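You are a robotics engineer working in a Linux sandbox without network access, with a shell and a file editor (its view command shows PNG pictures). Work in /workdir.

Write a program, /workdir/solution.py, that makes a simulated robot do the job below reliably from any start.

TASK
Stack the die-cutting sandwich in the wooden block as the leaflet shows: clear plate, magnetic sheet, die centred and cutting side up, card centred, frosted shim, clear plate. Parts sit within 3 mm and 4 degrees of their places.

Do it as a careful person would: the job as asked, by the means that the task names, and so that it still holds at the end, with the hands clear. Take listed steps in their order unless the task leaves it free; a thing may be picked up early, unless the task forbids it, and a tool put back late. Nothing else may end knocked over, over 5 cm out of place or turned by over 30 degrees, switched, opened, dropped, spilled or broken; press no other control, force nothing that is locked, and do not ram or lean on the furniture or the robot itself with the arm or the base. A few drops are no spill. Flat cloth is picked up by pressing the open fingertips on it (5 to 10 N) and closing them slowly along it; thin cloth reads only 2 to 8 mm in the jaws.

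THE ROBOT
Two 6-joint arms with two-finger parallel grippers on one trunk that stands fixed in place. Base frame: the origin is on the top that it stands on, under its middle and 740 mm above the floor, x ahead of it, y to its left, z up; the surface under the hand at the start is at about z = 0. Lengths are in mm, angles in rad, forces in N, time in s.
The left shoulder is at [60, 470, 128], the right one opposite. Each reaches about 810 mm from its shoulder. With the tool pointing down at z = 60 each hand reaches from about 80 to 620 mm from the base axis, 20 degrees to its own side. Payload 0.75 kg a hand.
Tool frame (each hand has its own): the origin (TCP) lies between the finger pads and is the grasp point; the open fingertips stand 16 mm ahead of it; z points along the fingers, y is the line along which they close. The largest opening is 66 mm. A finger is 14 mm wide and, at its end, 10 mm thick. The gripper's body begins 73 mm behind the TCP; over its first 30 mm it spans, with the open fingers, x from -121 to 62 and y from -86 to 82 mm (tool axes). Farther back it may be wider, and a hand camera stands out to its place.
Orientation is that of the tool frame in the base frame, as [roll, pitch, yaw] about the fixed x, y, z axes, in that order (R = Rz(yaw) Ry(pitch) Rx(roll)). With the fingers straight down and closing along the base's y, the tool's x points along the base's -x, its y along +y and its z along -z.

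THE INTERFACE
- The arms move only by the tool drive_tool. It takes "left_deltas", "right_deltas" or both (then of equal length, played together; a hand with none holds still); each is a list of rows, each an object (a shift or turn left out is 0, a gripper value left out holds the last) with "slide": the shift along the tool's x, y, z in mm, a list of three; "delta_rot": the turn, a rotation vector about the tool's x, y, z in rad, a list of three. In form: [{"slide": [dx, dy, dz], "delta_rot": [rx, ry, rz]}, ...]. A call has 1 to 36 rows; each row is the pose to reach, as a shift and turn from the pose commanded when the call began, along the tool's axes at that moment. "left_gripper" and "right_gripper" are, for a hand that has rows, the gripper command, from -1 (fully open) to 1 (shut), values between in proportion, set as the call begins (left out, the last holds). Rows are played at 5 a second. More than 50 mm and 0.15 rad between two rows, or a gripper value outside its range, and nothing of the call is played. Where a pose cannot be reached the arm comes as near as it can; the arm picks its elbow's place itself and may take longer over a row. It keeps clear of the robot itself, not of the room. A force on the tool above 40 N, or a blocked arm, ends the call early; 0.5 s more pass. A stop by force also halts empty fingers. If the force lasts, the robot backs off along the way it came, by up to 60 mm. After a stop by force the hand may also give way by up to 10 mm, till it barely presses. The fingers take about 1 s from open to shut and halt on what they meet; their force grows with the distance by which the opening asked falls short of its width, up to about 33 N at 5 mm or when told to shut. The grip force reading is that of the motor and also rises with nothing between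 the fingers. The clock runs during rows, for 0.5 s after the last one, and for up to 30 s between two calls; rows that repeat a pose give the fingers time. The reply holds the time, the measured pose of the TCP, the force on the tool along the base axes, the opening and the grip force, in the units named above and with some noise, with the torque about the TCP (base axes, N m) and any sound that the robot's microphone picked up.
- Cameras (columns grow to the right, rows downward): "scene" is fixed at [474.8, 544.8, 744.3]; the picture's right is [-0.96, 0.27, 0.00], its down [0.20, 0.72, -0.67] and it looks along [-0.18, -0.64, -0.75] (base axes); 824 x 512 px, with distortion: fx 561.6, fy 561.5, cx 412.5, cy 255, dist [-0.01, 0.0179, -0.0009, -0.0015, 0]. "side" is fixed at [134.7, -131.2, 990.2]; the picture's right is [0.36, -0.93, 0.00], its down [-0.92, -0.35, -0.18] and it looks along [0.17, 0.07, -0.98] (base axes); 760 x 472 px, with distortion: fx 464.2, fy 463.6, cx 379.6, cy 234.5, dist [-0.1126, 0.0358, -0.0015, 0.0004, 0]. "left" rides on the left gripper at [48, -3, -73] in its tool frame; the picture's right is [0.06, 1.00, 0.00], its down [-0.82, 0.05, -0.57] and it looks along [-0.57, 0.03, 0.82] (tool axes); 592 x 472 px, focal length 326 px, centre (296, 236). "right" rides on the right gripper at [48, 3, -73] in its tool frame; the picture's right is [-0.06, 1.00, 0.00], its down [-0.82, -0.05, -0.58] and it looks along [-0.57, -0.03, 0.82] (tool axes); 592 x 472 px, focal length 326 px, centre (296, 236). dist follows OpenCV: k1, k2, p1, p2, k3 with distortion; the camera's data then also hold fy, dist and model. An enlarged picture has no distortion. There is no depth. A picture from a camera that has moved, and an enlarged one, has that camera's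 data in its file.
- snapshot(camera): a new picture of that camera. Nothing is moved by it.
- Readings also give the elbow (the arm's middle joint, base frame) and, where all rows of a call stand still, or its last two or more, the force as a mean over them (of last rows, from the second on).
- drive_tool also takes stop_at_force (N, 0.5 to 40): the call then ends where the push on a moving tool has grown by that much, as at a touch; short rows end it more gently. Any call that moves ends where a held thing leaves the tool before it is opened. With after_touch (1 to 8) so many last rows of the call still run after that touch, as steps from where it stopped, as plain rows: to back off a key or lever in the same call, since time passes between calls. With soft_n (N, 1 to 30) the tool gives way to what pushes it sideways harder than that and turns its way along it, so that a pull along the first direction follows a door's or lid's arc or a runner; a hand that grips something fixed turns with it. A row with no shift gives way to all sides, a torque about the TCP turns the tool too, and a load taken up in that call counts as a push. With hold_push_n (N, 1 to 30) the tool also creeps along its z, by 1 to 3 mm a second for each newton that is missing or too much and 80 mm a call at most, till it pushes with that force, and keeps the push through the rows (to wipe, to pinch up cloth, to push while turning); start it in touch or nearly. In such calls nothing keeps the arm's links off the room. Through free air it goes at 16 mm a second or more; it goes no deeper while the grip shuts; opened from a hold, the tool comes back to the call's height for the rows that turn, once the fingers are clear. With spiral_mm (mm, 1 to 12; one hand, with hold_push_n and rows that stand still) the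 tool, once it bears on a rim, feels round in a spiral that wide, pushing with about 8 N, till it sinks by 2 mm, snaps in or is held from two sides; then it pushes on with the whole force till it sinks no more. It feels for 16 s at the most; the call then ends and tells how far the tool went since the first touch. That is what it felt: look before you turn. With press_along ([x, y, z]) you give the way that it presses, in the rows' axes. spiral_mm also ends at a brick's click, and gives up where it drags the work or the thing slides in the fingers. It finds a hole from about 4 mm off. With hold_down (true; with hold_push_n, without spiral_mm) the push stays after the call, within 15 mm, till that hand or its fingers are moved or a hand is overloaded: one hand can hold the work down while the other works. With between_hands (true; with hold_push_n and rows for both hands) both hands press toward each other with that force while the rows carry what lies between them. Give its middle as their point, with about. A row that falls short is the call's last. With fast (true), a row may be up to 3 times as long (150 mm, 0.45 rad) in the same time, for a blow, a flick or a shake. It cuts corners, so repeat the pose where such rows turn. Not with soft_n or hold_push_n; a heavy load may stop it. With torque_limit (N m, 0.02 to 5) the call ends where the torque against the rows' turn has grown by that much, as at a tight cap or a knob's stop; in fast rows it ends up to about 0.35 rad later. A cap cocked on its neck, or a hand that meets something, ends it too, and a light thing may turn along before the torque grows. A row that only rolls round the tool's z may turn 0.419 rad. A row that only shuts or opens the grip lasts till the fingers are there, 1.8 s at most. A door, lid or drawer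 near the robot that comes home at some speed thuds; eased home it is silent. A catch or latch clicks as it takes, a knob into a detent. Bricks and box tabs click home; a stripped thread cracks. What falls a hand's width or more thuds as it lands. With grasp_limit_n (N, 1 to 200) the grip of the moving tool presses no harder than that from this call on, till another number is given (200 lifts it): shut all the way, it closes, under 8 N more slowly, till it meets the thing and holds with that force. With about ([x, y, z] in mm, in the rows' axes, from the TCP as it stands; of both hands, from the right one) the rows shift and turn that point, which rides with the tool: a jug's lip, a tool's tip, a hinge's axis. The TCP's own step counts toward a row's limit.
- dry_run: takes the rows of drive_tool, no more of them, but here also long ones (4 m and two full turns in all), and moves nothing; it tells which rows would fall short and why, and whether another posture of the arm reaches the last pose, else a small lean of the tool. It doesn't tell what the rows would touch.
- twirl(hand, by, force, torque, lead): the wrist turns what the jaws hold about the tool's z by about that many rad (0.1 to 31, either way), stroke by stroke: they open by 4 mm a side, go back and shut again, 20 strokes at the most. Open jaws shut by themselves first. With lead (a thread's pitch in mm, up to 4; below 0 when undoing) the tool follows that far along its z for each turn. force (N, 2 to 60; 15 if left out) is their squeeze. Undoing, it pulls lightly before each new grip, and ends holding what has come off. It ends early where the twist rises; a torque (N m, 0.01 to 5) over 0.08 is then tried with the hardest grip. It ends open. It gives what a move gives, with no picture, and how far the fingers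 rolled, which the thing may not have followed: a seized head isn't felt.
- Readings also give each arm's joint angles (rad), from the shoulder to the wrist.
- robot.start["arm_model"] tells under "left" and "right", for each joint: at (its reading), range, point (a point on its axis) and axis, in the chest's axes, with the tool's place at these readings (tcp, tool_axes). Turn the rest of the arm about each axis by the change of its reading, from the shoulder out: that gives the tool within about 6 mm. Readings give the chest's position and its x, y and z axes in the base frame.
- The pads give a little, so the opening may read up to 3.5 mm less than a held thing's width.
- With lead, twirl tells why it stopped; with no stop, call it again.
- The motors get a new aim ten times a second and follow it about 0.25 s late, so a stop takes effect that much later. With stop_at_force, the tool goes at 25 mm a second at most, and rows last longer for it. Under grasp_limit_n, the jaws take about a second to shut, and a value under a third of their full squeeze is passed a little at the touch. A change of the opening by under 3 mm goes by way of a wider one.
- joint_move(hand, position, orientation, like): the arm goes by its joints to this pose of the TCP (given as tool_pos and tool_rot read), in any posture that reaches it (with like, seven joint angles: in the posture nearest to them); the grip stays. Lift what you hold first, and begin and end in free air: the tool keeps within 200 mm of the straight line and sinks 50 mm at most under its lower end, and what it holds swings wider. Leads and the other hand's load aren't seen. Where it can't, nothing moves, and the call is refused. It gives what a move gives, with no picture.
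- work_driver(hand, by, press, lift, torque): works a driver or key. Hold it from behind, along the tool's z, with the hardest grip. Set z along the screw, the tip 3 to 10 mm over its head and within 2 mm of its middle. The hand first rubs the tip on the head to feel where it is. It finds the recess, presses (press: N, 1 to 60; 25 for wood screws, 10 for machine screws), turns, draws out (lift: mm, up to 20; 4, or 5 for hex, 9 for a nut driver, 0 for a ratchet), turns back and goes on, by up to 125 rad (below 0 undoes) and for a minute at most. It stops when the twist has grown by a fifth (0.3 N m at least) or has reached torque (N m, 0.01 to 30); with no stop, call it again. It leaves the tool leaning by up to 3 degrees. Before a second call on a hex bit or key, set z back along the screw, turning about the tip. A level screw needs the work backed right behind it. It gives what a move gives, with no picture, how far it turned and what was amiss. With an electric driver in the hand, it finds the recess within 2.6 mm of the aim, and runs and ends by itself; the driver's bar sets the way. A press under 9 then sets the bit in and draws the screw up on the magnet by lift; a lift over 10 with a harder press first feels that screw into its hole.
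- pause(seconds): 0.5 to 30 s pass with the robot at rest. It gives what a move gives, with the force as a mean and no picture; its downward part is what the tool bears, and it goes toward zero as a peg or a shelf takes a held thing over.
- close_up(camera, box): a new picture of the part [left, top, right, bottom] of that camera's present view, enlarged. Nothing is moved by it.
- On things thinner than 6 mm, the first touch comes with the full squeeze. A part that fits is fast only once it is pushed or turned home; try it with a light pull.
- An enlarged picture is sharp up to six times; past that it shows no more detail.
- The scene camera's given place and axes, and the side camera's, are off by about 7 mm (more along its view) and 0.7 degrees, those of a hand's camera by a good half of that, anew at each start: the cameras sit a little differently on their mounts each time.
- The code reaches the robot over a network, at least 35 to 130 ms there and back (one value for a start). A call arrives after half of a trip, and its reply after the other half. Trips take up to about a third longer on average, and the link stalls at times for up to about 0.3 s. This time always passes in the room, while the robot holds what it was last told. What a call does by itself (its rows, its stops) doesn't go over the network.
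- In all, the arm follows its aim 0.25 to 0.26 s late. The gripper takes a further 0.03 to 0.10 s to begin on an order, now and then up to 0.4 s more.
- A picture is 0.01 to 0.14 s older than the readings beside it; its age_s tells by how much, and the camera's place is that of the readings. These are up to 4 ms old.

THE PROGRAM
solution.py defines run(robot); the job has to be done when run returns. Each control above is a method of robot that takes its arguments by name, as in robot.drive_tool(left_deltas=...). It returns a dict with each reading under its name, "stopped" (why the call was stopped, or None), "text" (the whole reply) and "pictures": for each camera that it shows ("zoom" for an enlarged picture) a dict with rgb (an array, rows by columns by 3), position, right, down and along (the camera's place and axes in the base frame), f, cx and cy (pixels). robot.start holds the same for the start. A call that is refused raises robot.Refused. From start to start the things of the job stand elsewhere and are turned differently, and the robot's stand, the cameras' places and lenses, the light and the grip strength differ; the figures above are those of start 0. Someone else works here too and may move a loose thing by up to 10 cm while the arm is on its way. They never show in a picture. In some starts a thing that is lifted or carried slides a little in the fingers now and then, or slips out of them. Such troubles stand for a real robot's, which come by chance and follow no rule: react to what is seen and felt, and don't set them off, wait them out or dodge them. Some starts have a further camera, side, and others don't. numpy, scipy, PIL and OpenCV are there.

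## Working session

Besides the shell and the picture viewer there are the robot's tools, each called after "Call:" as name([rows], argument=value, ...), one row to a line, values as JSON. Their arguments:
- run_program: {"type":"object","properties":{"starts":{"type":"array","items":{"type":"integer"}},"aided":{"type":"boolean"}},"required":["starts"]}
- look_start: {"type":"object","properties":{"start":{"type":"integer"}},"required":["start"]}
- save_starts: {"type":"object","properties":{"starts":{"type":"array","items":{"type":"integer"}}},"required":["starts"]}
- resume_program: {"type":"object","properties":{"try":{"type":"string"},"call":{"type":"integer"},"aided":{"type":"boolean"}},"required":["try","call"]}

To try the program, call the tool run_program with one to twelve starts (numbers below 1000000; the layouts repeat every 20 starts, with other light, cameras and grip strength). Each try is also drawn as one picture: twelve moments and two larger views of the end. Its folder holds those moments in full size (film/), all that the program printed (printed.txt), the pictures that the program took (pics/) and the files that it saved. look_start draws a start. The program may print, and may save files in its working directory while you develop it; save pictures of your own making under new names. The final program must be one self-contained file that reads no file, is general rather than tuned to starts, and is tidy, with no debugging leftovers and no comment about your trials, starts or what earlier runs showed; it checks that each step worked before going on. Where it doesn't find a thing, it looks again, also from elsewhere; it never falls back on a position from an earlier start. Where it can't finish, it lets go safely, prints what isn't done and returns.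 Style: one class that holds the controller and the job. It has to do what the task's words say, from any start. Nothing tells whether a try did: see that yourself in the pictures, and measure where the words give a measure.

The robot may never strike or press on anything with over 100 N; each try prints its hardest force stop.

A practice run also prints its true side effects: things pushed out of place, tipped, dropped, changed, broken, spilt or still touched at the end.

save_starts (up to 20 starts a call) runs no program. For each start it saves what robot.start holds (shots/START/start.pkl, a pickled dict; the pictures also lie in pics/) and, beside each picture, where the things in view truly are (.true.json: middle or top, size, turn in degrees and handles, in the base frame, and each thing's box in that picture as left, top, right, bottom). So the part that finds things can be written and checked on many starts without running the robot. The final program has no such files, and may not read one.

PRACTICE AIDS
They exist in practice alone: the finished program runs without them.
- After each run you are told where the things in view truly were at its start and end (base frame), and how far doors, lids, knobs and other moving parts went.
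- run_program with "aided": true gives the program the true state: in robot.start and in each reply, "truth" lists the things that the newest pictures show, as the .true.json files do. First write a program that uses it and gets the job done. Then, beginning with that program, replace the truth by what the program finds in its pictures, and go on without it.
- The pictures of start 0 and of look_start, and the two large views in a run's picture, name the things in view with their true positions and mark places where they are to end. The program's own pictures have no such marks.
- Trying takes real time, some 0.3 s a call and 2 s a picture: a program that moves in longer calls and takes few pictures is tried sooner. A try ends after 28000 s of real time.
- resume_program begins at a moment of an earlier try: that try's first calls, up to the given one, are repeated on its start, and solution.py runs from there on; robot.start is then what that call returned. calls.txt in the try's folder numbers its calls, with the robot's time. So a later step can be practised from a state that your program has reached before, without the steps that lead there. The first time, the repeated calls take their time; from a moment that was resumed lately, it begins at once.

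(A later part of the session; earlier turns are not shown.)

```bash
cd /workdir && wc -l geo.py vis.py head.py arms.py tail.py && cat tail.py
```

```text
  224 geo.py
  421 vis.py
   62 head.py
  238 arms.py
  573 tail.py
 1518 total
    def sightings(self, pics, kind, z):
        """The places in some overviews where a thing of this kind may lie, the likeliest first."""
        options, found = [option for pic in pics for option in search(pic, kind, np.zeros(2), 340, z)], []
        for _, pose in sorted(options, key=lambda option: -option[0]):
            if (np.abs(pose[:2, 3]) < MAT_HALF[:2] + 50).all() and not any(near(pose, other, 50) for other in found):
                found.append(pose)
        return found

    def survey(self):
        """Find everything roughly."""
        for hand in HANDS:
            self.calibrate(hand)
        self.find_mat()
        pics = [self.overview(hand) for hand in HANDS]
        for kind in SIZE:
            found = self.sightings(pics, kind, 0 if kind == "block" else RISER)
            if len(found) < 1 + (kind == "plate"):
                raise LookupError(f"the {kind} isn't in sight")
            if kind == "plate":
                self.poses["lower plate"], self.poses["upper plate"] = sorted(found[:2], key=lambda pose: pose[1, 3])
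            else:
                self.poses[kind] = found[0] @ level(0, 0, 0, np.pi / 2 * (kind == "die"))
        self.homes = {name: self.poses[name] for name in STACK}
        self.unsure = ["block"]
        self.use(self.plan(STACK[0], self.seat(STACK[0]))[1] or self.hand)
        self.note("survey", *[(name[:5], pose[:2, 3].round().astype(int).tolist(), round(np.degrees(yaw_of(pose)))) for name, pose in self.poses.items()])

    # Where things are

    def solids(self, but, opaque=False):
        """What things can lie on and the hand can meet, or what hides things."""
        names = [name for name in self.poses if name not in (but, self.held) and not (opaque and "plate" in name)]
        solids = [box for name in names for box in boxes(kind_of(name), self.poses[name], -0.3 * opaque)]
        if opaque:
            return solids + self.load(self.tip(self.hand)) * (but != self.held)
        mat = (shift(z=-MAT_HALF[2]), MAT_HALF)
        return solids + [mat] + [box for name, home in self.homes.items() for box in risers(name, home)]

    def load(self, tip):
        """What of the held part hides things: of a clear plate, only its rim."""
        if self.held is None or "plate" not in self.held:
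            return boxes(self.held, tip @ self.hold, 1.0) if self.held else []
        return [(tip @ self.hold @ shift(x, y, 1.5), np.array([0.6 if x else 76, 0.6 if y else 28, 1.8]))
                for x, y in ((76, 0), (-76, 0), (0, 28), (0, -28))]

    def seat(self, name):
        return self.poses["block"] @ shift(z=SEAT[name])

    def on_block(self, pose):
        return (np.abs(offset(pose, self.poses["block"])[:2]) < (70, 35)).all() and pose[2, 3] > 20

    def seated(self, name):
        """Whether the part lies in its place. Die and card can still slide, so until they are covered they are held to
        a closer limit, which widens each time that they have been set."""
        off = offset(self.poses[name], self.seat(name))
        loose = name in ("die", "card") and not self.on_block(self.poses["shim"])
        limit = min(1.9 + 0.3 * self.placings[name], 2.7) if loose else 2.7
        return np.hypot(*off[:2]) < limit and abs(off[2]) < 2.5 and np.hypot(*off[3:5]) < 0.05 and abs(off[5]) < 0.058

    def block_is_at(self, pose):
        """Note the block's pose; what lies on it goes along."""
        old = self.poses["block"]
        pose = pose if pose[:3, 0] @ old[:3, 0] > 0 else pose @ HALF_TURN
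        stacked = [name for name in STACK if self.on_block(self.poses[name])]
        self.poses.update({name: pose @ inverse(old) @ self.poses[name] for name in stacked}, block=pose)

    def viewpoint(self, name, pose, earlier):
        """A place for the hand, away from those of earlier pictures, with the most of a thing in its camera's sight."""
        hand, kind = self.hand, kind_of(name)
        points = carry(pose, outline(kind, (0, 0, 1000))[0])
        screens = boxes("block", self.poses["block"], -1) * (name != "block")
        if name != "block" and near(pose, self.seat(name), 15):
            pose, kind, screens = self.poses["block"], "block", []
        radial, lengthwise = np.arctan2(*self.outward(hand, pose)[1::-1]), yaw_of(self.facing(hand, pose))
        height = 100 if kind == "block" else 75 if near(pose, self.homes[name], 15) else 105
        options = []
        for yaw, aside in itertools.product((lengthwise, radial, radial - 0.8, radial + 0.8), (0, -45, 45, -85, 85)):
            tip = level(*pose[:2, 3], 0, yaw) @ frame(DOWN, (35 - SIZE[kind][0] / 2, aside, height))
            tip = self.in_reach(hand, tip)
            view = {**self.first[hand], "pose": tip @ self.mount[hand], "mount": self.mount[hand],
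                    "gap": self.gap(hand) if self.held else FULL_GAP}
            seen = in_sight(view, points, screens + self.load(tip)).mean()
            again = sum(ramp(np.linalg.norm(twist(view["pose"], camera)[:2]), 90, 30) for camera in earlier)
            askew = abs(wrap(yaw - (radial if kind == "die" else lengthwise)))
            options.append((abs(aside) / 600 + 0.1 * askew + again - seen, tip))
        return min(options, key=lambda option: option[0])[1]

    def view(self, name, place, earlier=()):
        """Pictures of a place from close by. Those of the block are also used to check where it is."""
        if not self.held:
            tip = place @ frame(DOWN)
            self.use(min(HANDS, key=lambda hand: max(self.stretch(hand, tip), 620) + (hand != self.hand)))
        closing = name == STACK[-1] and self.on_block(place)
        for _ in range(3):
            self.travel(self.hand, self.viewpoint(name, place, earlier), **({} if self.held else self.jaws(self.hand, FULL_GAP)))
            pics = self.look(self.hand, carry(self.facing(self.hand, self.seat(name)), (75, 0, 2)) if closing else None)
            if pics[0]["sure"]:
                break
            earlier = [*earlier, pics[0]["pose"]]
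        if name != "block" and near(place, self.poses["block"], 110):
            pose, share = self.fitted(pics[:1], "block", self.poses["block"], (4, 4, 0, 0, 0, 0.03))
            if share < 0.55 and self.on_block(place):
                pose, share = self.recognise(pics[:1], "block", self.poses["block"])
            if share > 0.55:
                self.block_is_at(pose)
        return pics

    def mistaken(self, name, pose):
        """Whether a pose found for a part is that of another with the same outline. In the stack, colour tells
        all but the plates."""
        stacked, size = self.on_block(pose), SIZE[kind_of(name)][:2]
        twins = [other for other in STACK if other != name and SIZE[kind_of(other)][:2] == size and ("plate" in name or not stacked)]
        limits = (5, 5, 5, 0.1, 0.1, 0.2) if stacked else (90, 12, 10, 0.2, 0.2, 0.2)
        return any((np.abs(offset(pose, self.poses[other])) < limits).all() for other in twins)

    def fitted(self, pics, name, guess, reach):
        pose, share = fit(pics, kind_of(name), guess, reach, self.solids(name, opaque=True))
        ends = carry(pose, ((-76, 0, 3), (76, 0, 3)))
        if "plate" in name and not np.any([in_sight(pic, ends) for pic in pics], axis=0).all():
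            share -= 0.15
        return pose, 0.0 if self.mistaken(name, pose) else share

    def lying_near(self, pics, name, guess):
        """The pose of a thing near the guess, if possible resting on what is under it, and how well it is met."""
        kind = kind_of(name)
        solids = [(middle, half) for middle, half in self.solids(name) if middle[2, 3] - half[2] < guess[2, 3] + 0.5]
        pose, share = self.fitted(pics, name, guess, (28 if kind == "block" else 12, 12, 0, 0, 0, 0.12))
        rest = resting(kind, pose, solids)
        if not near(rest, pose, np.inf, 0.5, 0.01):
            rest, met = self.fitted(pics, name, rest, (8, 8, 0, 0, 0, 0.05))
            if met > share - 0.1:
                pose, share = rest, met
        if kind == "block" and share < 0.8:
            free, met = self.fitted(pics, name, pose, (3, 3, 3, 0.03, 0.03, 0.02))
            if met > share + 0.06:
                return free, met - 0.06
        return pose, share

    def recognise(self, pics, name, place, radius=120):
        """The best pose for a thing within radius of a place, however it lies, and how well it is met."""
        kind, solids = kind_of(name), self.solids(name)
        if kind == "block":
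            found = search(pics[-1], kind, place[:3, 3], radius + 30, 0, self.load(self.tip(self.hand)))
            guesses = [place] + [guess for _, guess in found]
            return max((self.lying_near(pics, name, guess) for guess in guesses), key=lambda option: option[1])
        options, screens = [(place, 0.0)], self.solids(name, opaque=True)
        if kind == "die":
            found = hunt_die(pics[0], place[:3, 3], radius, screens)
        else:
            found = hunt(pics, kind, place[:3, 3], radius, solids, screens, lambda pose: not self.mistaken(name, pose))
        for _, guess in found:
            free, met = self.fitted(pics, name, guess, (3, 3, 3, 0.1, 0.04, 0.04))
            options.append((free, met - 0.1))
            rests = (level(*free[:2, 3], 0, yaw_of(free)), resting(kind, free, solids))
            options += [self.fitted(pics, name, rest, (3, 3, 0, 0, 0, 0.03)) for rest in rests if near(rest, free, 1, 4, 0.3 if kind == "die" else 0.1)]
        self.note("options", *[(np.r_[p[:3, 3], np.degrees(np.arccos(min(1, p[2, 2])))].round().astype(int).tolist(), round(float(s), 2)) for p, s in options[1:]])
        return max(options, key=lambda option: option[1] + 0.1 * near(option[0], place, 8, 4))

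    def places(self, name):
        """Where else to look for a thing, the likeliest place first."""
        last = self.poses[name]
        origin = self.taken_from.get(name, last)
        yield nudged(last, np.r_[twist(last, origin)[:2] / 2, 0, 0, 0, 0])
        yield origin
        if not self.held:
            yield from self.sightings([self.overview(hand) for hand in HANDS], kind_of(name), 0)[:3]
        yield self.poses["block"]
        for y, x in itertools.product((-200, -70, 70, 200), (-70, 70)):
            yield level(x, y, 0, np.pi / 2)

    def seek(self, name, pic):
        """The pose of a thing that isn't lying as expected: the first to hold good from two sides, else the best."""
        best, taken = (None, 0.42), [pic["pose"]]
        for place in itertools.chain([self.poses[name]], self.places(name)):
            pics = self.view(name, place, taken)[:1] if pic is None else [pic]
            (pose, share), pic = self.recognise(pics, name, place), None
            for _ in range(2):
                self.note("seek", name, len(pics), pose[:3, 3], np.degrees(offset(pose, level(0, 0, 0, 0))[3:]), share)
                if share > 0.25 and (len(pics) == 1 or share < 0.7):
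                    pics = self.view(name, pose, [each["pose"] for each in pics])[:1] + pics
                    pose, share = self.recognise(pics[:2], name, pose, 40)
            taken += [each["pose"] for each in pics]
            best = max(best, (pose, share), key=lambda option: option[1])
            if share > 0.55:
                break
        if best[0] is None:
            raise LookupError(f"the {name} isn't to be found")
        return best[0]

    def locate(self, name):
        """Find a thing with the hand's camera and note its pose."""
        seating = name != "block" and near(self.poses[name], self.seat(name), 15)
        pics = self.view(name, self.seat(name) if seating else self.poses[name])
        place = self.seat(name) if seating else self.poses[name]
        if seating and name == STACK[-1]:
            pose, share = place, float(rim_shows(pics[-1], place))
        else:
            pose, share = self.lying_near(pics[:1], name, place)
        self.note("recognise", name, pose[:3, 3], np.degrees(offset(pose, level(0, 0, 0, 0))[3:]), share)
        as_expected = name == "block" or near(pose, place if seating else self.homes[name], 15, 1.5, 0.04)
        if share < (0.6 if name in ("block", "die") else 0.7) or not as_expected:
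            pose = self.seek(name, pics[0])
        if seating and not near(pose, place, 15):
            self.doubt_stack(place)
        if name == "block":
            return self.block_is_at(pose)
        if name == "die":
            turned = yaw_of(pose) - yaw_of(self.poses[name])
            pose = pose @ level(0, 0, 0, wrap(turned, np.pi / 3) - turned)
        self.poses[name] = pose
        self.doubted.discard(name)
        if name not in self.taken_from and near(pose, self.homes[name], 15, 1):
            self.homes[name] = pose
        if name in STACK[-2:] and self.seated(name):
            card, share = fit(pics[:1], "card", self.poses["card"], (12, 6, 0, 0, 0, 0.12), veiled=True)
            self.note("veiled card", offset(card, self.seat("card"))[[0, 1, 5]] * (1, 1, 57.3), share)
            if share > 0.6:
                self.poses["card"] = card
                self.doubted.discard("card")
        if self.on_block(pose):
            self.note("OFFSET", name, offset(pose, self.seat(name)) * (1, 1, 1, 57.3, 57.3, 57.3), self.seated(name))

    # Taking and setting down

    def clearance(self, name, tip, opening, margin=4.0, width=None):
        """How far the hand could sink from this pose, keeping a margin to what stands higher than the fingertips."""
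        width = SIZE[kind_of(name)][1] if width is None else width
        points, solids = carry(tip, hand_points(width, opening)), self.solids(name)
        points = points[points[:, 2] < max(tip[2, 3] + 20, 70)]
        under, beside = heights(solids, points, 1.5), heights(solids, points, margin)
        return (points[:, 2] - np.where(beside > tip[2, 3] + 5, beside, under)).min()

    def hover(self, name, tip, gap):
        """Come to rest over a pose of the tip, higher than whatever stands near it."""
        hand, height = self.hand, max(12, 7 - self.clearance(name, tip, 12, margin=14, width=max(gap - 12, 0)))
        self.travel(hand, self.in_reach(hand, shift(z=max(height + 14, 58 - tip[2, 3])) @ tip), **self.jaws(hand, gap))
        self.look(hand)
        self.align(hand, shift(z=height) @ tip, within=1.5)

    def plan(self, name, target):
        """The cost, hand, grip, spare opening and depth with which the part is best taken to go to the target."""
        kind, options = kind_of(name), []
        spins = np.radians(np.arange(15, 180, 30) if kind == "die" else (0,))
        alongs = np.arange(-0.8, 0.81, 0.1) * SIZE[kind][0] / 2 if kind != "die" else (0,)
        for hand, along, lean, spin in itertools.product(HANDS, alongs, np.radians(np.arange(-20, 41, 5)), spins):
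            grip = grip_on(along, lean, spin)
            pose = self.facing(hand, self.poses[name], grip)
< truncated lines 255-303 >
... if not self.holding():
            raise RuntimeError(f"the fingers missed the {name}")

    def way_out(self, name):
        """The shortest slide that leaves the part flat on the mat with room for the fingers, or else the longest."""
        kind, pose, solids = kind_of(name), self.poses[name], self.solids(name)
        length, width, _ = SIZE[kind]
        strip = np.mgrid[-14:15:4, -1:1:21j, 0:1].reshape(3, -1).T * (1, width / 2 + 24, 1)
        beside = np.array([strip + (along * length, 0, 0) for along in ((0,) if kind == "die" else (-0.2, 0, 0.2))])
        bounds, options = np.maximum(MAT_HALF[:2] - 30, np.abs(pose[:2, 3]) + 50), []
        for angle in yaw_of(self.poses["block"]) + np.radians(np.arange(0, 360, 15)):
            step, last = np.array([np.cos(angle), np.sin(angle), 0]), max(resting(kind, pose, solids)[2, 3], pose[2, 3])
            for slide in range(12, 120, 6):
                there = resting(kind, shift(*step * slide) @ pose, solids)
                if there[2, 3] > last + 0.5 or (np.abs(there[:2, 3]) > bounds).any():
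                    break
                last = there[2, 3]
                free = last < 0.1 and (heights(solids, carry(there, beside)) < last + 0.1).all(1).any()
                from_block = carry(inverse(self.poses["block"]) @ there, beside[:, 0])[:, :2]
                room = np.linalg.norm(np.maximum(np.abs(from_block) - (95, 42), 0), axis=1).min()
                far = min(self.stretch(hand, there @ frame(DOWN)) for hand in HANDS)
                cost = slide if free else 300 + slide / 2 + 5 * last - 4 * min(room, 30)
                options.append((cost + 3 * max(0, far - 530), step * slide))
        if not options:
            raise RuntimeError(f"the {name} is caught where it lies")
        return min(options, key=lambda option: option[0])[1]

    def pressing_pose(self, name, way):
        """The hand and the pose of its shut fingertips on the part, low on one that leans, to slide it from."""
        pose, (length, width, height) = self.poses[name], SIZE[kind_of(name)]
        spots = carry(pose, np.mgrid[-0.4:0.4:5j, -0.38:0.38:5j, 1:2].reshape(3, -1).T * (length, width, height))
        options = []
        for hand, spot, lean, spin in itertools.product(HANDS, spots, np.radians((0, 10, 20, 30)), (-0.8, 0, 0.8)):
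            tip = level(*spot, np.arctan2(*self.outward(hand, pose)[1::-1])) @ grip_on(0, lean, spin)
            far = max(self.stretch(hand, shift(*part * way) @ tip) for part in (0, 1))
            aside = np.linalg.norm(np.cross(spot - pose[:3, 3], unit(way))) + 0.3 * np.linalg.norm(spot - pose[:3, 3])
            cost = max(0, far - 550) + 30 * lean + 3 * (hand != self.hand) + abs(spin) + 2 * spot[2] + 0.3 * aside
            options.append((cost, hand, tip))
        for _, hand, tip in sorted(options, key=lambda option: option[0]):
            sliding = (shift(*part * (way + (0, 0, height - tip[2, 3]))) @ tip for part in (0, 0.5, 1))
            if all(self.clearance(name, there, 0, 6, width=0) > -1 for there in sliding):
                return hand, tip
        raise RuntimeError(f"the {name} is out of the fingers' reach")

    def drag(self, name):
        """Slide a part that can't be gripped into the open, with the shut fingertips pressed on it."""
        way = self.way_out(name)
        hand, tip = self.pressing_pose(name, way)
        self.note("DRAG", name, hand, way, tip[:3, 3])
        self.use(hand)
        self.hover(name, tip, 0)
        self.unsure, self.just_seen = [name], set()
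        self.doubt_stack(self.poses[name])
        self.glide(hand, shift(z=0.5) @ tip)
        self.drive(hand, [self.aim[hand]] * 5, hold_push_n=4)
        step = self.base[:3, :3].T @ (1.15 * way + 7 * unit(way))
        shares = np.linspace(0, 1, min(int(np.linalg.norm(step) / 2.5), 35) + 1)
        self.drive(hand, [shift(*step * share) @ self.aim[hand] for share in shares], hold_push_n=4)
        self.poses[name] = resting(kind_of(name), shift(*way) @ self.poses[name], self.solids(name))
        self.drive(hand, [shift(z=up) @ self.aim[hand] for up in (10, 20, 35, 50, 60)])
        J, (middle, band) = self.jacobian(hand), self.friction(hand)
        risen = nudged(self.read(hand), J @ (middle + band * np.sign(np.linalg.solve(J, np.r_[0, 0, 1, 0, 0, 0]))))
        crept = (inverse(self.aim[hand]) @ risen)[2, 3]  # pushing has moved the command
        self.aim[hand] = self.aim[hand] @ shift(z=crept)

    def gripping(self):
        return self.gap(self.hand) > 5 and self.state[self.hand + "_gripper_force"] > 1.5

    def holding(self):
        width = SIZE[kind_of(self.held)][1] * abs(self.hold[1, 1] if self.held != "die" else 1)
        return abs(self.gap(self.hand) + 0.8 - width) < 3 and self.gripping()

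    def see_held(self, pics):
        """Find how the part sits in the fingers now."""
        kind, tip = kind_of(self.held), self.tip(self.hand)
        if not self.holding():
            raise RuntimeError(f"the {self.held} slipped out")
        believed = tip @ self.hold
        if kind == "die":
            pose, share = fit(pics[:1], kind, believed, (7, 7, 7, 0, 0, 0.1))
        else:
            pose, share = fit(pics, kind, believed, (2, 0.5, 0.7, 0, 0.02, 0.01))
        if share < 0.7 and kind != "die":
            slid = fit(pics[:1], kind, believed, (10, 1, 8, 0.05, 0.15, 0.03))[0]
            slid, met = fit(pics, kind, slid, (1.5, 0.5, 0.7, 0, 0.02, 0.01))
            self.note("slid?", twist(np.eye(4), inverse(believed) @ slid) * (1, 1, 1, 57.3, 57.3, 57.3), met, share)
            if met > share + 0.25:
                pose, share = slid, met
        self.note("held", twist(np.eye(4), inverse(believed) @ pose) * (1, 1, 1, 57.3, 57.3, 57.3), share, self.gap(self.hand))
        if share > 0.45:
            self.hold = inverse(tip) @ pose

    def over(self, target, height=None):
        """The pose of the tip that holds its part over the target: at the given height, or else where it is let go."""
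        tip = target @ inverse(self.hold)
        if height is not None:
            return shift(z=height - target[2, 3]) @ tip
        return shift(z=(0.8 if self.held == "die" else RELEASE_GAP) + max(0, -self.clearance(self.held, tip, 7))) @ tip

    def carry_over(self, target):
        """Lift the part over the block's height and take it to above the target."""
        hand = self.hand
        points = carry(self.tip(hand) @ self.hold, outline(kind_of(self.held), (0, 0, -1000))[0])
        if points[:, 2].min() < CARRY_HEIGHT - 6:
            self.rise(hand, CARRY_HEIGHT - points[:, 2].min())
        self.travel(hand, self.in_reach(hand, self.over(target, CARRY_HEIGHT)), stride=25)
        self.see_held(self.look(hand))

    def sight_in(self, reach):
        """See how the part sits in the fingers and where the block is; tell how well that was met. With the die
        in hand little of the block shows, and the magnetic sheet in it is the guide."""
        block, guide = self.poses["block"], "magnet" if self.held == "die" else "block"
        pics = self.look(self.hand, carry(block, (75, 0, 40)) if SIZE[kind_of(self.held)][0] > 100 else None)
        self.see_held(pics)
        pose, share = fit(pics, guide, self.poses[guide], (reach, reach, 0, 0, 0, reach / 150), self.solids(guide, opaque=True), either_side=True)
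        self.note("guide", guide, twist(self.poses[guide], pose), share)
        if share > 0.55:
            self.block_is_at(pose @ inverse(self.poses[guide]) @ block)
        return share

    def let_go(self, pose):
        """Ease the squeeze, which would otherwise flick the part aside, open and rise."""
        self.set_jaws(self.hand, 0, grasp_limit_n=1)
        self.set_jaws(self.hand, SIZE[kind_of(self.held)][1] + 7)
        self.poses[self.held], self.held = pose, None
        self.rise(self.hand, 20, grasp_limit_n=SQUEEZE)

    def lay_aside(self):
        """Put the held part back on its risers."""
        hand, name = self.hand, self.held
        target = self.facing(hand, resting(kind_of(name), self.homes[name], self.solids(name)), inverse(self.hold))
        self.carry_over(target)
        self.align(hand, shift(z=14) @ self.over(target), within=2)
        self.glide(hand, self.over(target))
        self.settle(hand)
        self.let_go(target)

    def find_block_again(self):
        """Look for the block from higher up, past the held part, and tell whether it was found."""
        self.rise(self.hand, 20)
        pics = self.view("block", self.poses["block"])
        pose, share = self.recognise(pics, "block", self.poses["block"])
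        self.note("block again", twist(self.poses["block"], pose), share)
        if share > 0.55:
            self.block_is_at(pose)
        return share > 0.55

    def place(self):
        """Lower the held part into its seat, and go round again where it doesn't arrive there well."""
        hand, name, confirmed = self.hand, self.held, False
        for attempt in range(6):
            block = self.poses["block"] = self.facing(hand, self.poses["block"], inverse(self.hold))
            if self.stretch(hand, self.over(self.seat(name), 53)) > 592:
                break
            hop = name in ("die", "card") and near(self.tip(hand) @ self.hold, self.seat(name), 10, 12)
            self.rise(hand, 16) if hop else self.carry_over(self.seat(name))
            self.align(hand, self.over(self.seat(name), 47 if hop else 53))
            if self.sight_in(3) < 0.65 and not confirmed:
                if not self.find_block_again():
                    self.unsure.append("block")
                    break
                confirmed = near(self.poses["block"], block, 3)
                continue
            self.glide(hand, self.over(self.seat(name)), stop=5.0)
            self.sight_in(1.5)
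            self.glide(hand, self.over(self.seat(name)))
            self.settle(hand)
            off = twist(self.tip(hand), self.over(self.seat(name)))
            self.note("gate", name, off[:3], np.degrees(off[3:]))
            if np.hypot(*off[:2]) < 1.3 + 0.3 * attempt and off[2] > -2 - 0.5 * attempt:
                self.placings[name] += 1
                return self.let_go(self.seat(name))
        self.lay_aside()

    def doubt_stack(self, place):
        """What is stacked so far has to be checked again if this place of a mishap is close to it."""
        if near(place, self.poses["block"], 170):
            self.doubted |= {name for name in STACK if self.on_block(self.poses[name])}

    def set_down(self):
        """Lower whatever is in the jaws onto what is under them, and let go of it."""
        hand, tip = self.hand, self.tip(self.hand)
        if self.gripping():
            self.glide(hand, shift(z=-self.clearance(self.held, tip, 7, width=self.gap(hand))) @ tip, stop=2.0)
            self.set_jaws(hand, self.gap(hand) + 7, rows=2)
        self.poses[self.held], self.held = resting(kind_of(self.held), tip @ self.hold, self.solids(self.held)), None

    def recover(self):
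        """Get the hand clear after a step has failed, and note what it may have lost or moved."""
        hand = self.hand
        self.doubt_stack(self.tip(hand))
        if self.held and not self.holding():
            self.set_down()
        if self.tip(hand)[2, 3] < 80:
            self.drive(hand, [shift(z=up) @ self.rest_aim(hand) for up in (8, 20, 35, 45)])
        self.just_seen, self.shaken = set(), False

    # The job

    def next_part(self):
        """The part to be moved next, and whether it goes to its seat or is in the way there."""
        name = self.undone()[0]
        in_the_way = [later for later in STACK[STACK.index(name) + 1:] if self.on_block(self.poses[later])]
        return (in_the_way[-1], False) if in_the_way else (name, True)

    def route(self, name, to_seat):
        """The hand, grip and opening for a part, and whether it goes straight to its seat or first to its risers,
        where it can be gripped well. A card that is set again goes there too, so that the die under it can be seen."""
        pose = self.poses[name]
        if to_seat:
            cost, hand, grip, opening, depth = self.plan(name, self.seat(name))
            flat = near(pose, level(*pose[:3, 3], 0), 1, tilt=0.06)
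            firm = cost < 30 and depth > 4 and flat and not self.on_block(pose)
            beside_seat = near(pose, self.seat(name), 15, 3, 0.1) and STACK[STACK.index(name) - 1] not in self.doubted
            if hand and (firm or near(pose, self.homes[name], 8, 1, 0.03) or beside_seat and name != "card"):
                return hand, grip, opening, True
        return *self.plan(name, self.homes[name])[1:4], False

    def advance(self):
        """Take the next part to where it has to go, after a look at it and at what shows of a doubted stack."""
        name, to_seat = self.next_part()
        hand, grip, opening, straight = self.route(name, to_seat)
        below = STACK[:STACK.index(name)]
        showing = set(below[-1:] * (not self.on_block(self.poses[name])))
        showing |= {"magnet"} & set(below) if not self.on_block(self.poses["shim"]) else set()
        if to_seat and showing & self.doubted:
            self.unsure = sorted(showing & self.doubted, key=STACK.index)
        elif name not in self.just_seen:
            self.use(hand or self.hand)
            self.unsure = [name]
        elif hand is None:
            self.drag(name)
        else:
            self.use(hand)
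            self.pick(name, grip, opening)
            self.place() if straight else self.lay_aside()

    def step(self):
        """Do the next thing that is needed."""
        if not self.homes:
            self.survey()
        elif self.shaken:
            self.recover()
        elif self.held:
            self.lay_aside()
        elif self.unsure:
            self.locate(self.unsure[-1])
            self.just_seen.add(self.unsure.pop())
        else:
            self.advance()

    def attempt(self, action, *arguments):
        """Do something; a failure is noted and uses up patience, most of all a thing that wasn't found."""
        self.patience -= 1
        try:
            action(*arguments)
        except (LookupError, RuntimeError, ValueError, self.robot.Refused) as trouble:
            print("TROUBLE", trouble)
            self.patience -= 60 if isinstance(trouble, LookupError) else 6
            self.shaken = True

    def undone(self):
        """The parts that aren't known to lie in their places."""
        return [name for name in STACK if not self.homes or name in self.unsure or not self.seated(name)]

    def run(self):
        while self.undone() and self.patience > 0:
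            self.attempt(self.step)
        for action in (self.recover, self.lay_aside, self.set_down):
            if self.held:
                self.attempt(action)
        for hand in HANDS:
            self.attempt(self.park, hand)
        print("not done:", self.undone())


def run(robot):
    Sandwich(robot).run()
```

```bash
cd /workdir && sed -n 246,312p tail.py; cat head.py
```

```text
            grip = grip_on(along, lean, spin)
            pose = self.facing(hand, self.poses[name], grip)
            roll = np.arctan2((pose @ grip)[2, 1], -(pose @ grip)[2, 2])
            grip = grip @ frame(turn([roll, 0, 0])) @ shift(z=SIZE[kind][1] / 2 * abs(np.sin(roll)))
            tips = [pose @ grip, self.facing(hand, target, grip) @ grip]
            stretches = np.array([self.stretch(hand, shift(z=20) @ tip) for tip in tips])
            cost = (np.maximum(stretches - (545, 520), 0) ** 2).sum() / 400 + 3 * np.maximum(stretches - 585, 0).sum()
            cost += sum(17 * np.arccos(min(1, -tip[2, 2])) ** 2 + 0.26 * (1 + self.outward(hand, tip) @ tip[:3, 0]) ** 2 for tip in tips)
            cost += (along / 15) ** 2 + 0.7 * (hand != self.hand) + 4 * (kind == "die" and abs(np.cos(spin)) > 0.3)
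            options += [(cost + 8 * (opening < 12), hand, grip, opening, tips) for opening in (12, 7) if abs(roll) < 0.38]
        best = (np.inf, None, None, None, 0.0)
        for cost, hand, grip, opening, (taking, setting) in sorted(options, key=lambda option: option[0]):
            if cost >= best[0]:
                break
            room = self.clearance(name, taking, opening, opening / 3)
            if room > -0.6 and self.clearance(name, shift(z=2.5 + grip[2, 3].clip(None, 0) * -2) @ setting, 7) > 0:
                depth = np.clip(room - 1, 0, GRIP_DEPTH[name])
                askew = min((grip[0, 3] / 10) ** 2 + (grip[0, 2] / 0.04) ** 2 + (grip[1, 2] / 0.04) ** 2, 20)
                cost = cost + askew * (room < 1.3) + 1.5 * max(5 - depth, 0)
                best = min(best, (cost, hand, grip, opening, depth), key=lambda option: option[0])
        if best[1]:
            self.note("plan", name, best[0], best[1], best[2][:3, 3], np.degrees(np.arcsin(best[2][:2, 2])), np.degrees(yaw_of(best[2])), best[3], best[4])
        return best

    def pick(self, name, grip, opening):
        """Take the part by its long edges, as deep as there is room for, and note its pose in the tip frame."""
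        hand, kind = self.hand, kind_of(name)
        pose = self.facing(hand, self.poses[name], grip)
        self.hover(name, pose @ grip, SIZE[kind][1] + opening)
        pose, share = fit(self.look(hand), kind, pose, (4, 4, 0, 0, 0, 0.02), self.solids(name, opaque=True))
        self.note("hover", name, pose[:3, 3], share)
        if share < 0.25:
            raise RuntimeError(f"the {name} is no longer where it was")
        room = max(self.clearance(name, pose @ grip, opening, 1.5), 0)
        stacked = self.on_block(pose)
        press, spare = (-0.3 * SIZE[kind][2], 1.7) if stacked else (1.0, 1.0)  # a press on the stack would tip it
        sink = min(room - spare, GRIP_DEPTH[name]) if room > 1.3 else room + press
        self.unsure, self.just_seen, self.taken_from[name], self.poses[name] = [name], set(), pose, pose
        if stacked:
            self.doubt_stack(pose)
        self.glide(hand, shift(z=-sink) @ pose @ grip)
        self.settle(hand)
        self.note("depth", name, twist(self.tip(hand), pose @ grip)[2], room)
        if stacked and room > 1.3 and twist(self.tip(hand), pose @ grip)[2] > room - 0.5:
            raise RuntimeError(f"the fingers would catch what lies under the {name}")
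        self.held, self.hold = name, inverse(self.tip(hand)) @ pose
        self.set_jaws(hand, 0, rows=8, grasp_limit_n=SQUEEZE)
        self.hold = inverse(self.tip(hand)) @ pose
        self.hold[1, 3] = 0
        self.note("shut", name, self.gap(hand), twist(grip, inverse(self.hold))[:3], room)
        if not self.holding():
            raise RuntimeError(f"the fingers missed the {name}")

    def way_out(self, name):
        """The shortest slide that leaves the part flat on the mat with room for the fingers, or else the longest."""
        kind, pose, solids = kind_of(name), self.poses[name], self.solids(name)
        length, width, _ = SIZE[kind]
        strip = np.mgrid[-14:15:4, -1:1:21j, 0:1].reshape(3, -1).T * (1, width / 2 + 24, 1)
        beside = np.array([strip + (along * length, 0, 0) for along in ((0,) if kind == "die" else (-0.2, 0, 0.2))])
        bounds, options = np.maximum(MAT_HALF[:2] - 30, np.abs(pose[:2, 3]) + 50), []
        for angle in yaw_of(self.poses["block"]) + np.radians(np.arange(0, 360, 15)):
            step, last = np.array([np.cos(angle), np.sin(angle), 0]), max(resting(kind, pose, solids)[2, 3], pose[2, 3])
            for slide in range(12, 120, 6):
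                there = resting(kind, shift(*step * slide) @ pose, solids)
                if there[2, 3] > last + 0.5 or (np.abs(there[:2, 3]) > bounds).any():
                    break
                last = there[2, 3]


STACK = ("lower plate", "magnet", "die", "card", "shim", "upper plate")
SEAT = dict(zip(STACK, (26, 29, 30, 32, 33, 34)))
GRIP_DEPTH = dict(zip(STACK, (7.0, 7.0, 5.5, 6.5, 7.0, 6.0)))
SQUEEZE = 20
RELEASE_GAP = 3.0
CARRY_HEIGHT = 64.0
WRIST_TO_TIP = 216.0
PATIENCE = 260
HALF_TURN = level(0, 0, 0, np.pi)


def kind_of(name):
    return name.split()[-1]


def offset(pose, place):
    """Shift and turn, along a place's own axes, from it to the pose of a symmetric thing."""
    pose = inverse(place) @ pose
    return twist(np.eye(4), pose if pose[0, 0] > 0 else pose @ HALF_TURN)


def near(pose, place, across, up=np.inf, tilt=np.inf):
    off = offset(pose, place)
    return np.hypot(*off[:2]) < across and abs(off[2]) < up and np.hypot(*off[3:5]) < tilt


def grip_on(along, lean, spin):
    """The tip frame in a part's frame, with the fingertips' lowest corners level with its underside."""
    return frame(turn([0, 0, spin]) @ turn([0, -lean, 0]) @ DOWN, (along, 0, 4.9 * abs(np.sin(lean))))


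def hand_points(width, opening):
    """Points on the underside of the hand (tip frame), with the jaws anywhere from this width to so much wider."""
    fingers = [(x, side * (width / 2 + y), -up) for up in (0, 4, 9, 16, 26, 40) for side in (-1, 1)
               for x in np.linspace(-4.9 - 0.364 * up, 4.9 + 0.2 * up, 3) for y in np.linspace(0, opening / 2 + 1.9 + 0.437 * up, 4)]
    return np.vstack([fingers, np.mgrid[-121:62:20j, -86:86:20j, -79:-78].reshape(3, -1).T])


class Sandwich:
    def __init__(self, robot):
        self.robot = robot
        self.state = robot.start
        self.first = robot.start["pictures"]
        self.model = robot.start["arm_model"]
        self.chest = np.array(robot.start["chest position"], float)
        self.base = shift(z=-2 * MAT_HALF[2])
        self.bias = {h: np.zeros(6) for h in HANDS}
        self.aim = {h: self.rest_aim(h) for h in HANDS}
        self.error = {h: np.zeros(6) for h in HANDS}
        self.nominal = {h: inverse(self.read(h)) @ camera_frame(self.first[h]) for h in HANDS}
        self.mount, self.swing_middle, self.parked, self.anchored = {}, {}, set(), set()
        self.poses, self.homes, self.taken_from = {}, {}, {}
        self.placings = dict.fromkeys(STACK, 0)
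        self.doubted, self.just_seen, self.unsure = set(), set(), []
        self.shaken, self.patience = False, PATIENCE
        self.hand = self.held = self.hold = None

    def note(self, *words):
        pass
```

```bash
cd /workdir && cat arms.py; cat miscard.py exp.sh sm.sh
```

```text
    # The arms

    def read(self, hand):
        R = Rotation.from_euler("xyz", self.state[hand + "_tool_rot"]).as_matrix()
        return frame(R, self.state[hand + "_tool_pos"]) @ shift(*TIP_IN_TOOL)

    def tip(self, hand):
        return nudged(self.base @ self.read(hand), self.error[hand])

    def to_base(self, hand, goal):
        return inverse(self.base) @ nudged(goal, -self.error[hand])

    def gap(self, hand):
        return self.state[hand + "_finger_gap"]

    def shoulder(self, hand):
        return self.chest + self.model[hand]["point"][1]

    def stretch(self, hand, goal):
        """Distance from the shoulder to the wrist with the tip at the goal."""
        return np.linalg.norm(carry(inverse(self.base) @ goal, (0, 0, -WRIST_TO_TIP)) - self.shoulder(hand))

    def outward(self, hand, pose):
        return unit((pose[:3, 3] - carry(self.base, self.shoulder(hand))) * (1, 1, 0))

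    def facing(self, hand, pose, grip=frame(DOWN)):
        """The same pose of a symmetric thing, so turned that a hand with this grip faces away from the shoulder."""
        return pose if self.outward(hand, pose) @ (pose @ grip)[:3, 0] < 0 else pose @ HALF_TURN

    def jacobian(self, hand):
        model, angles = self.model[hand], self.state[hand + "_joint angles"]
        T, tip, columns = frame(p=self.chest), self.read(hand)[:3, 3], []
        for i in JOINTS:
            axis, point = unit(np.array(model["axis"][i])), np.array(model["point"][i])
            now = T[:3, :3] @ axis
            columns.append(np.r_[np.cross(now, tip - carry(T, point)), now])
            R = turn(axis * (angles[i] - model["at"][i]))
            T = T @ frame(R, point - R @ point)
        return np.array(columns).T

    def lag(self, hand):
        """How far each joint's command is ahead of the joint."""
        return np.linalg.solve(self.jacobian(hand), twist(self.read(hand), self.aim[hand]))

    def friction(self, hand):
        """The middle and half width of the band of lags in which each joint sticks."""
        out = np.linalg.norm((self.read(hand)[:3, 3] - self.shoulder(hand))[:2])
        middle, band = np.array([(0, -0.048 * out, -5, 0, -3, 0), (5.5, 4 + 0.024 * out, 9.5, 4, 3, 5.5)]) / 1000
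        return middle + self.bias[hand], band

    def rest_aim(self, hand):
        """The command under which the arm would rest where it is."""
        return nudged(self.read(hand), self.jacobian(hand) @ self.friction(hand)[0])

    def drive(self, hand, aims, **options):
        """Play poses of the tip frame (base frame) as rows."""
        way = twist(self.aim[hand], aims[0])
        count = int(max(np.linalg.norm(way[:3]) / 25, np.linalg.norm(way[3:]) / 0.1)) + 1
        aims = [nudged(self.aim[hand], way * k / count) for k in range(1, count)] + aims
        tool = shift(*TIP_IN_TOOL)
        steps = [tool @ inverse(self.aim[hand]) @ aim @ inverse(tool) for aim in aims]
        rows = [{"slide": T[:3, 3].tolist(), "delta_rot": Rotation.from_matrix(T[:3, :3]).as_rotvec().tolist()} for T in steps]
        self.state = self.robot.drive_tool(**{hand + "_deltas": rows}, **options)
        self.aim[hand] = aims[-1]
        self.parked.discard(hand)
        if self.state["stopped"]:
            self.aim[hand] = self.read(hand)
            self.bias[hand] -= self.friction(hand)[0]  # a stopped arm is held where it is, sag included
            raise RuntimeError(f"the {hand} arm was stopped: {self.state['stopped']}")

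    def travel(self, hand, goal, stride=40.0, **options):
        """Go straight to the goal through free air, to within about a centimetre."""
        start, goal = self.aim[hand], self.to_base(hand, goal)
        bearings = [np.arctan2(*(T[:3, 3] - self.shoulder(hand))[1::-1]) for T in (start, goal)]
        wrists = [wrap(yaw_of(T) - np.pi - bearing) for T, bearing in zip((start, goal), bearings)]
        swing = wrap(bearings[1] - bearings[0]) + wrists[1] - wrists[0]
        out = np.linalg.norm((goal[:3, 3] - self.shoulder(hand))[:2])
        sag = out * (5e-5 * out - self.bias[hand][1])
        way = twist(start, frame(turn([0, 0, -swing]) @ goal[:3, :3], goal[:3, 3] + (0, 0, sag)))
        strides = max(np.linalg.norm(way[:3]) / stride, (abs(swing) + np.linalg.norm(way[3:])) / 0.14)
        count = int(min(35, 2 + 1.5 * strides))
        eased = [t * t * (3 - 2 * t) for t in np.arange(1, count + 1) / count]
        self.drive(hand, [nudged(nudged(start, way * t), np.r_[0, 0, 0, 0, 0, swing * t]) for t in eased], **options)

    def align(self, hand, goal, within=1.0, tries=6):
        """Settle over a place with every joint's friction taken up the way that a descent from there will move it."""
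        J, (middle, band) = self.jacobian(hand), self.friction(hand)
        sense = np.sign(np.linalg.solve(J, np.r_[0, 0, -1, 0, 0, 0] + 2e-5 * J @ (1, 0, 0, 1, 0, 1)))
        sense[:3] = 1
        lag = middle + sense * band
        for k in range(tries):
            J = self.jacobian(hand)
            aim = nudged(self.to_base(hand, goal), J @ lag)
            self.drive(hand, [nudged(aim, -J @ (sense * band * back)) for back in (2.8, 2.8, 2.8, 1.4, 0.7, 0.3, 0, 0)])
            off = twist(self.tip(hand), goal)
            if off[2] < -22:
                raise RuntimeError(f"something is in the {hand} hand's way")
            lag = lag + (0.7 if k else 1.0) * np.linalg.solve(J, off)
            self.note("align", k, off[:3], np.degrees(off[3:]), self.lag(hand) * 1000)
            if np.max(np.abs(off) / (1.2, 1.2, 3, 0.007, 0.007, 0.005)) < within * (1 + 0.15 * k):
                break
        self.bias[hand] += 0.5 * np.clip(lag - middle - sense * band, -0.01, 0.01)
        self.swing_middle[hand] = self.lag(hand)[0] - band[0]

    def glide(self, hand, goal, stop=0.0):
        """Descend in steps that turn no loaded joint back, till the goal is stop below or the hand is held up."""
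        owed, stuck = 0.0, 0
        for _ in range(24):
            J, here, band = self.jacobian(hand), self.read(hand)[:3, 3], self.friction(hand)[1]
            off = self.to_base(hand, goal)[:3, 3] - here
            left = -off[2] - stop
            self.note("glide", off, np.degrees(twist(self.tip(hand), goal)[3:]), self.lag(hand) * 1000)
            if left < 0.4:
                return
            drop = min(left, np.clip(0.5 * left, 1.3, 5.0))
            out, arm = unit((here - self.shoulder(hand)) * (1, 1, 0)), np.linalg.norm(J[:3, 0])
            sinking, reaching = (np.linalg.solve(J, np.r_[way, 0, 0, 0]) for way in ((0, 0, -drop), out))
            least = max(-0.8 * sinking[1] / reaching[1], -0.08 * sinking[2] / reaching[2], 0) if reaching[1] < 0 \
                else max(0.8 * sinking[1] / reaching[1], 0.05 * drop)
            radial = np.clip(0.7 * off @ out, -least, -0.8 * sinking[2] / reaching[2])
            swing = off @ J[:3, 0] / arm ** 2
            lead = np.sign(swing) * band[0] * (0.8 + 0.15 * stuck) + 0.7 * swing if abs(swing * arm) > 0.35 else 0.0
            sideways = J[:, 0] * (self.swing_middle[hand] + lead - self.lag(hand)[0])
            step = np.r_[(0, 0, -drop) + radial * out, 0, 0, 0] + sideways
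            self.drive(hand, [nudged(self.aim[hand], step * t) for t in (0.5, 1)])
            went = self.read(hand)[:3, 3] - here
            stuck = min(stuck + 1, 4) if lead and abs(went @ J[:3, 0]) < 0.15 * arm else 0
            owed = max(0.0, owed + drop + went[2])
            if owed > (4.5 if left < 2 else 9):
                return

    def settle(self, hand):
        """End a descent by easing the shoulder, which would otherwise creep on."""
        self.drive(hand, [nudged(self.aim[hand], -0.5 * self.jacobian(hand)[:, 1] * self.friction(hand)[1][1])])
        self.note("settle", self.tip(hand)[:3, 3])

    def rise(self, hand, height, **options):
        """Go straight up after a descent, with the joints' friction turned round first."""
        J, (_, band) = self.jacobian(hand), self.friction(hand)
        lifting = np.linalg.solve(J, np.r_[0, 0, 1, 0, 0, 0])
        slack = J @ (band * (0, -1.2, -1.1, 0, 1.3 * np.sign(lifting[4]), 0))
        here = self.tip(hand)
        way = twist(self.read(hand), self.to_base(hand, self.in_reach(hand, shift(z=height) @ here)))
        count = int(5 + height / 12)
        shares = np.arange(1, count + 1) / count
        aims = [nudged(self.aim[hand], slack * min(1, count * t / 2) + way * t * t) for t in shares]
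        self.drive(hand, aims, **options)
        self.note("rise", self.tip(hand)[:3, 3], self.gap(hand))

    def jaws(self, hand, gap, **options):
        return {hand + "_gripper": float(np.clip(1 - 2 * gap / FULL_GAP, -1, 1)), **options}

    def set_jaws(self, hand, gap, rows=5, **options):
        self.drive(hand, [self.aim[hand]] * rows, **self.jaws(hand, gap, **options))
        self.note("jaws", self.tip(hand)[:3, 3])

    def park(self, hand):
        if hand not in self.parked:
            goal = self.base @ frame(DOWN, self.shoulder(hand) * (1, 1.04, 0) + (150, 0, 250))
            here = self.tip(hand)
            if here[2, 3] < 110:
                self.travel(hand, self.in_reach(hand, shift(z=120 - here[2, 3]) @ here))
            self.travel(hand, goal)
            self.parked.add(hand)

    def in_reach(self, hand, goal):
        return shift(*self.outward(hand, goal) * 1.1 * min(0.0, 580 - self.stretch(hand, goal))) @ goal

    def use(self, hand):
        for other in set(HANDS) - {hand}:
            self.park(other)
        self.hand = hand

    # The cameras

    def look(self, hand, detail=None):
        """A picture by the hand's camera, and an enlarged one round a point. The grid tells where the hand truly is."""
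        pic = self.robot.snapshot(camera=hand)["pictures"][hand]
        pics = [pic]
        guess = self.tip(hand) @ self.mount[hand]
        if detail is not None:
            size = np.array(pic["rgb"].shape[1::-1])
            corner = np.clip(pixels(pic, carry(inverse(guess), detail)) - size / 6, 0, size * 2 / 3)
            box = np.r_[corner, corner + size / 3].astype(int).tolist()
            pics.append(self.robot.close_up(camera=hand, box=box)["pictures"]["zoom"])
        camera = camera_on_grid(pic, guess)
        if camera is not None:
            self.error[hand] = twist(self.base @ self.read(hand), camera @ inverse(self.mount[hand]))
        for each in pics:
            each.update(pose=self.tip(hand) @ self.mount[hand] @ inverse(camera_frame(pic)) @ camera_frame(each),
                        whole=pic["rgb"], sure=camera is not None, gap=self.gap(hand), mount=self.mount[hand])
        return pics

    def calibrate(self, hand):
        """Find how the camera sits on the hand from where it sees the fingers."""
        pic = self.first[hand]
        for gap in (56, 46, FULL_GAP, None):
            self.mount[hand] = camera_on_hand(pic, self.nominal[hand], self.gap(hand))
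            if self.mount[hand] is not None:
                return
            if gap is None:
                raise RuntimeError(f"the {hand} camera doesn't show the fingers clearly")
            self.set_jaws(hand, gap)
            pic = self.robot.snapshot(camera=hand)["pictures"][hand]

    def find_mat(self):
        """Take the mat's middle and axes, as the scene camera shows them, for the frame that the job is done in."""
        height, width = self.first["scene"]["rgb"].shape[:2]
        for hand in (None, *HANDS):
            if hand:
                self.park(hand)
            pic = self.robot.close_up(camera="scene", box=[0, 0, width, height])["pictures"]["zoom"]
            mat = mat_pose({**pic, "pose": self.base @ camera_frame(pic)}, carry(self.base, (300, 0, 0)))
            if mat is not None:
                self.base = inverse(mat) @ self.base
                return
        raise LookupError("the mat isn't in sight")

    def overview(self, hand):
        """A picture from over the hand's end of the mat. The mat's outline tells which squares of the grid are seen."""
        self.use(hand)
        side = 1 if hand == "left" else -1
        for height in (190, 170, 130, 100):
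            vantage = self.in_reach(hand, level(0, 290 * side, height, -side * np.pi / 2) @ frame(DOWN))
            self.travel(hand, vantage, **self.jaws(hand, FULL_GAP))
            pic = self.look(hand)[0]
            if pic["sure"]:
                repeat = grid_repeat(pic)
                step = self.error[hand][:2] + repeat[:2]
                self.note("anchor", hand, self.error[hand][:2], repeat)
                for other in self.anchored:
                    self.error[other][:2] -= step
                self.base, self.error[hand][:2], pic["pose"] = shift(*step) @ self.base, 0, shift(*repeat) @ pic["pose"]
                self.anchored.add(hand)
                if np.linalg.norm(twist(self.tip(hand), vantage)[:2]) < 45:
                    return pic
        raise LookupError(f"the {hand} camera doesn't show the mat's grid")



_seat, _place = Traced.seat, Traced.place
MISS = {'left': 3, 'by': None, 'rng': None}


def seat(self, name):
    return _seat(self, name) @ shift(*MISS['by']) if MISS['by'] is not None and name == 'card' else _seat(self, name)


def place(self):
    if MISS['rng'] is None:
        MISS['rng'] = np.random.default_rng(int(abs(self.robot.start['left_tool_pos'][0]) * 10))
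    if self.held == 'card' and MISS['left']:
        MISS['left'] -= 1
        a = MISS['rng'].uniform(0, 6.28)
        MISS['by'] = (3.6 * np.cos(a), 3.2 * np.sin(a))
        self.placings['card'] = 0
        print('TROUBLE injected offset', np.round(MISS['by'], 1))
    try:
        _place(self)
    finally:
        MISS['by'] = None


def undone(self):
    return [n for n in Sandwich.undone(self) if n in STACK[:4]]


Traced.seat, Traced.place, Traced.undone = seat, place, undone
#!/bin/bash
cd /workdir; cat head.py arms.py tail.py > job.py; cat geo.py vis.py job.py harness.py $1 > solution.py; python -c "import ast;ast.parse(open('solution.py').read())"
#!/bin/bash
for r in "$@"; do echo "== $r $(tail -1 runs/$r/calls.txt | cut -d' ' -f1-3)"; grep -h "TROUBLE\|OFFSET.*False\|FOUND\|DRAG\|not done\|Error" runs/$r/trace.txt | grep -v "TROUBLE dropped" | sed 's/  */ /g; s/\[ /[/g; s/; the commanded pose is now the measured one//; s/TROUBLE the \(left\|right\) arm was stopped: stopped in row/STOP/; s/TROUBLE injected drop/drop/' | cut -c1-110 | uniq | head -${N-40}; done
```

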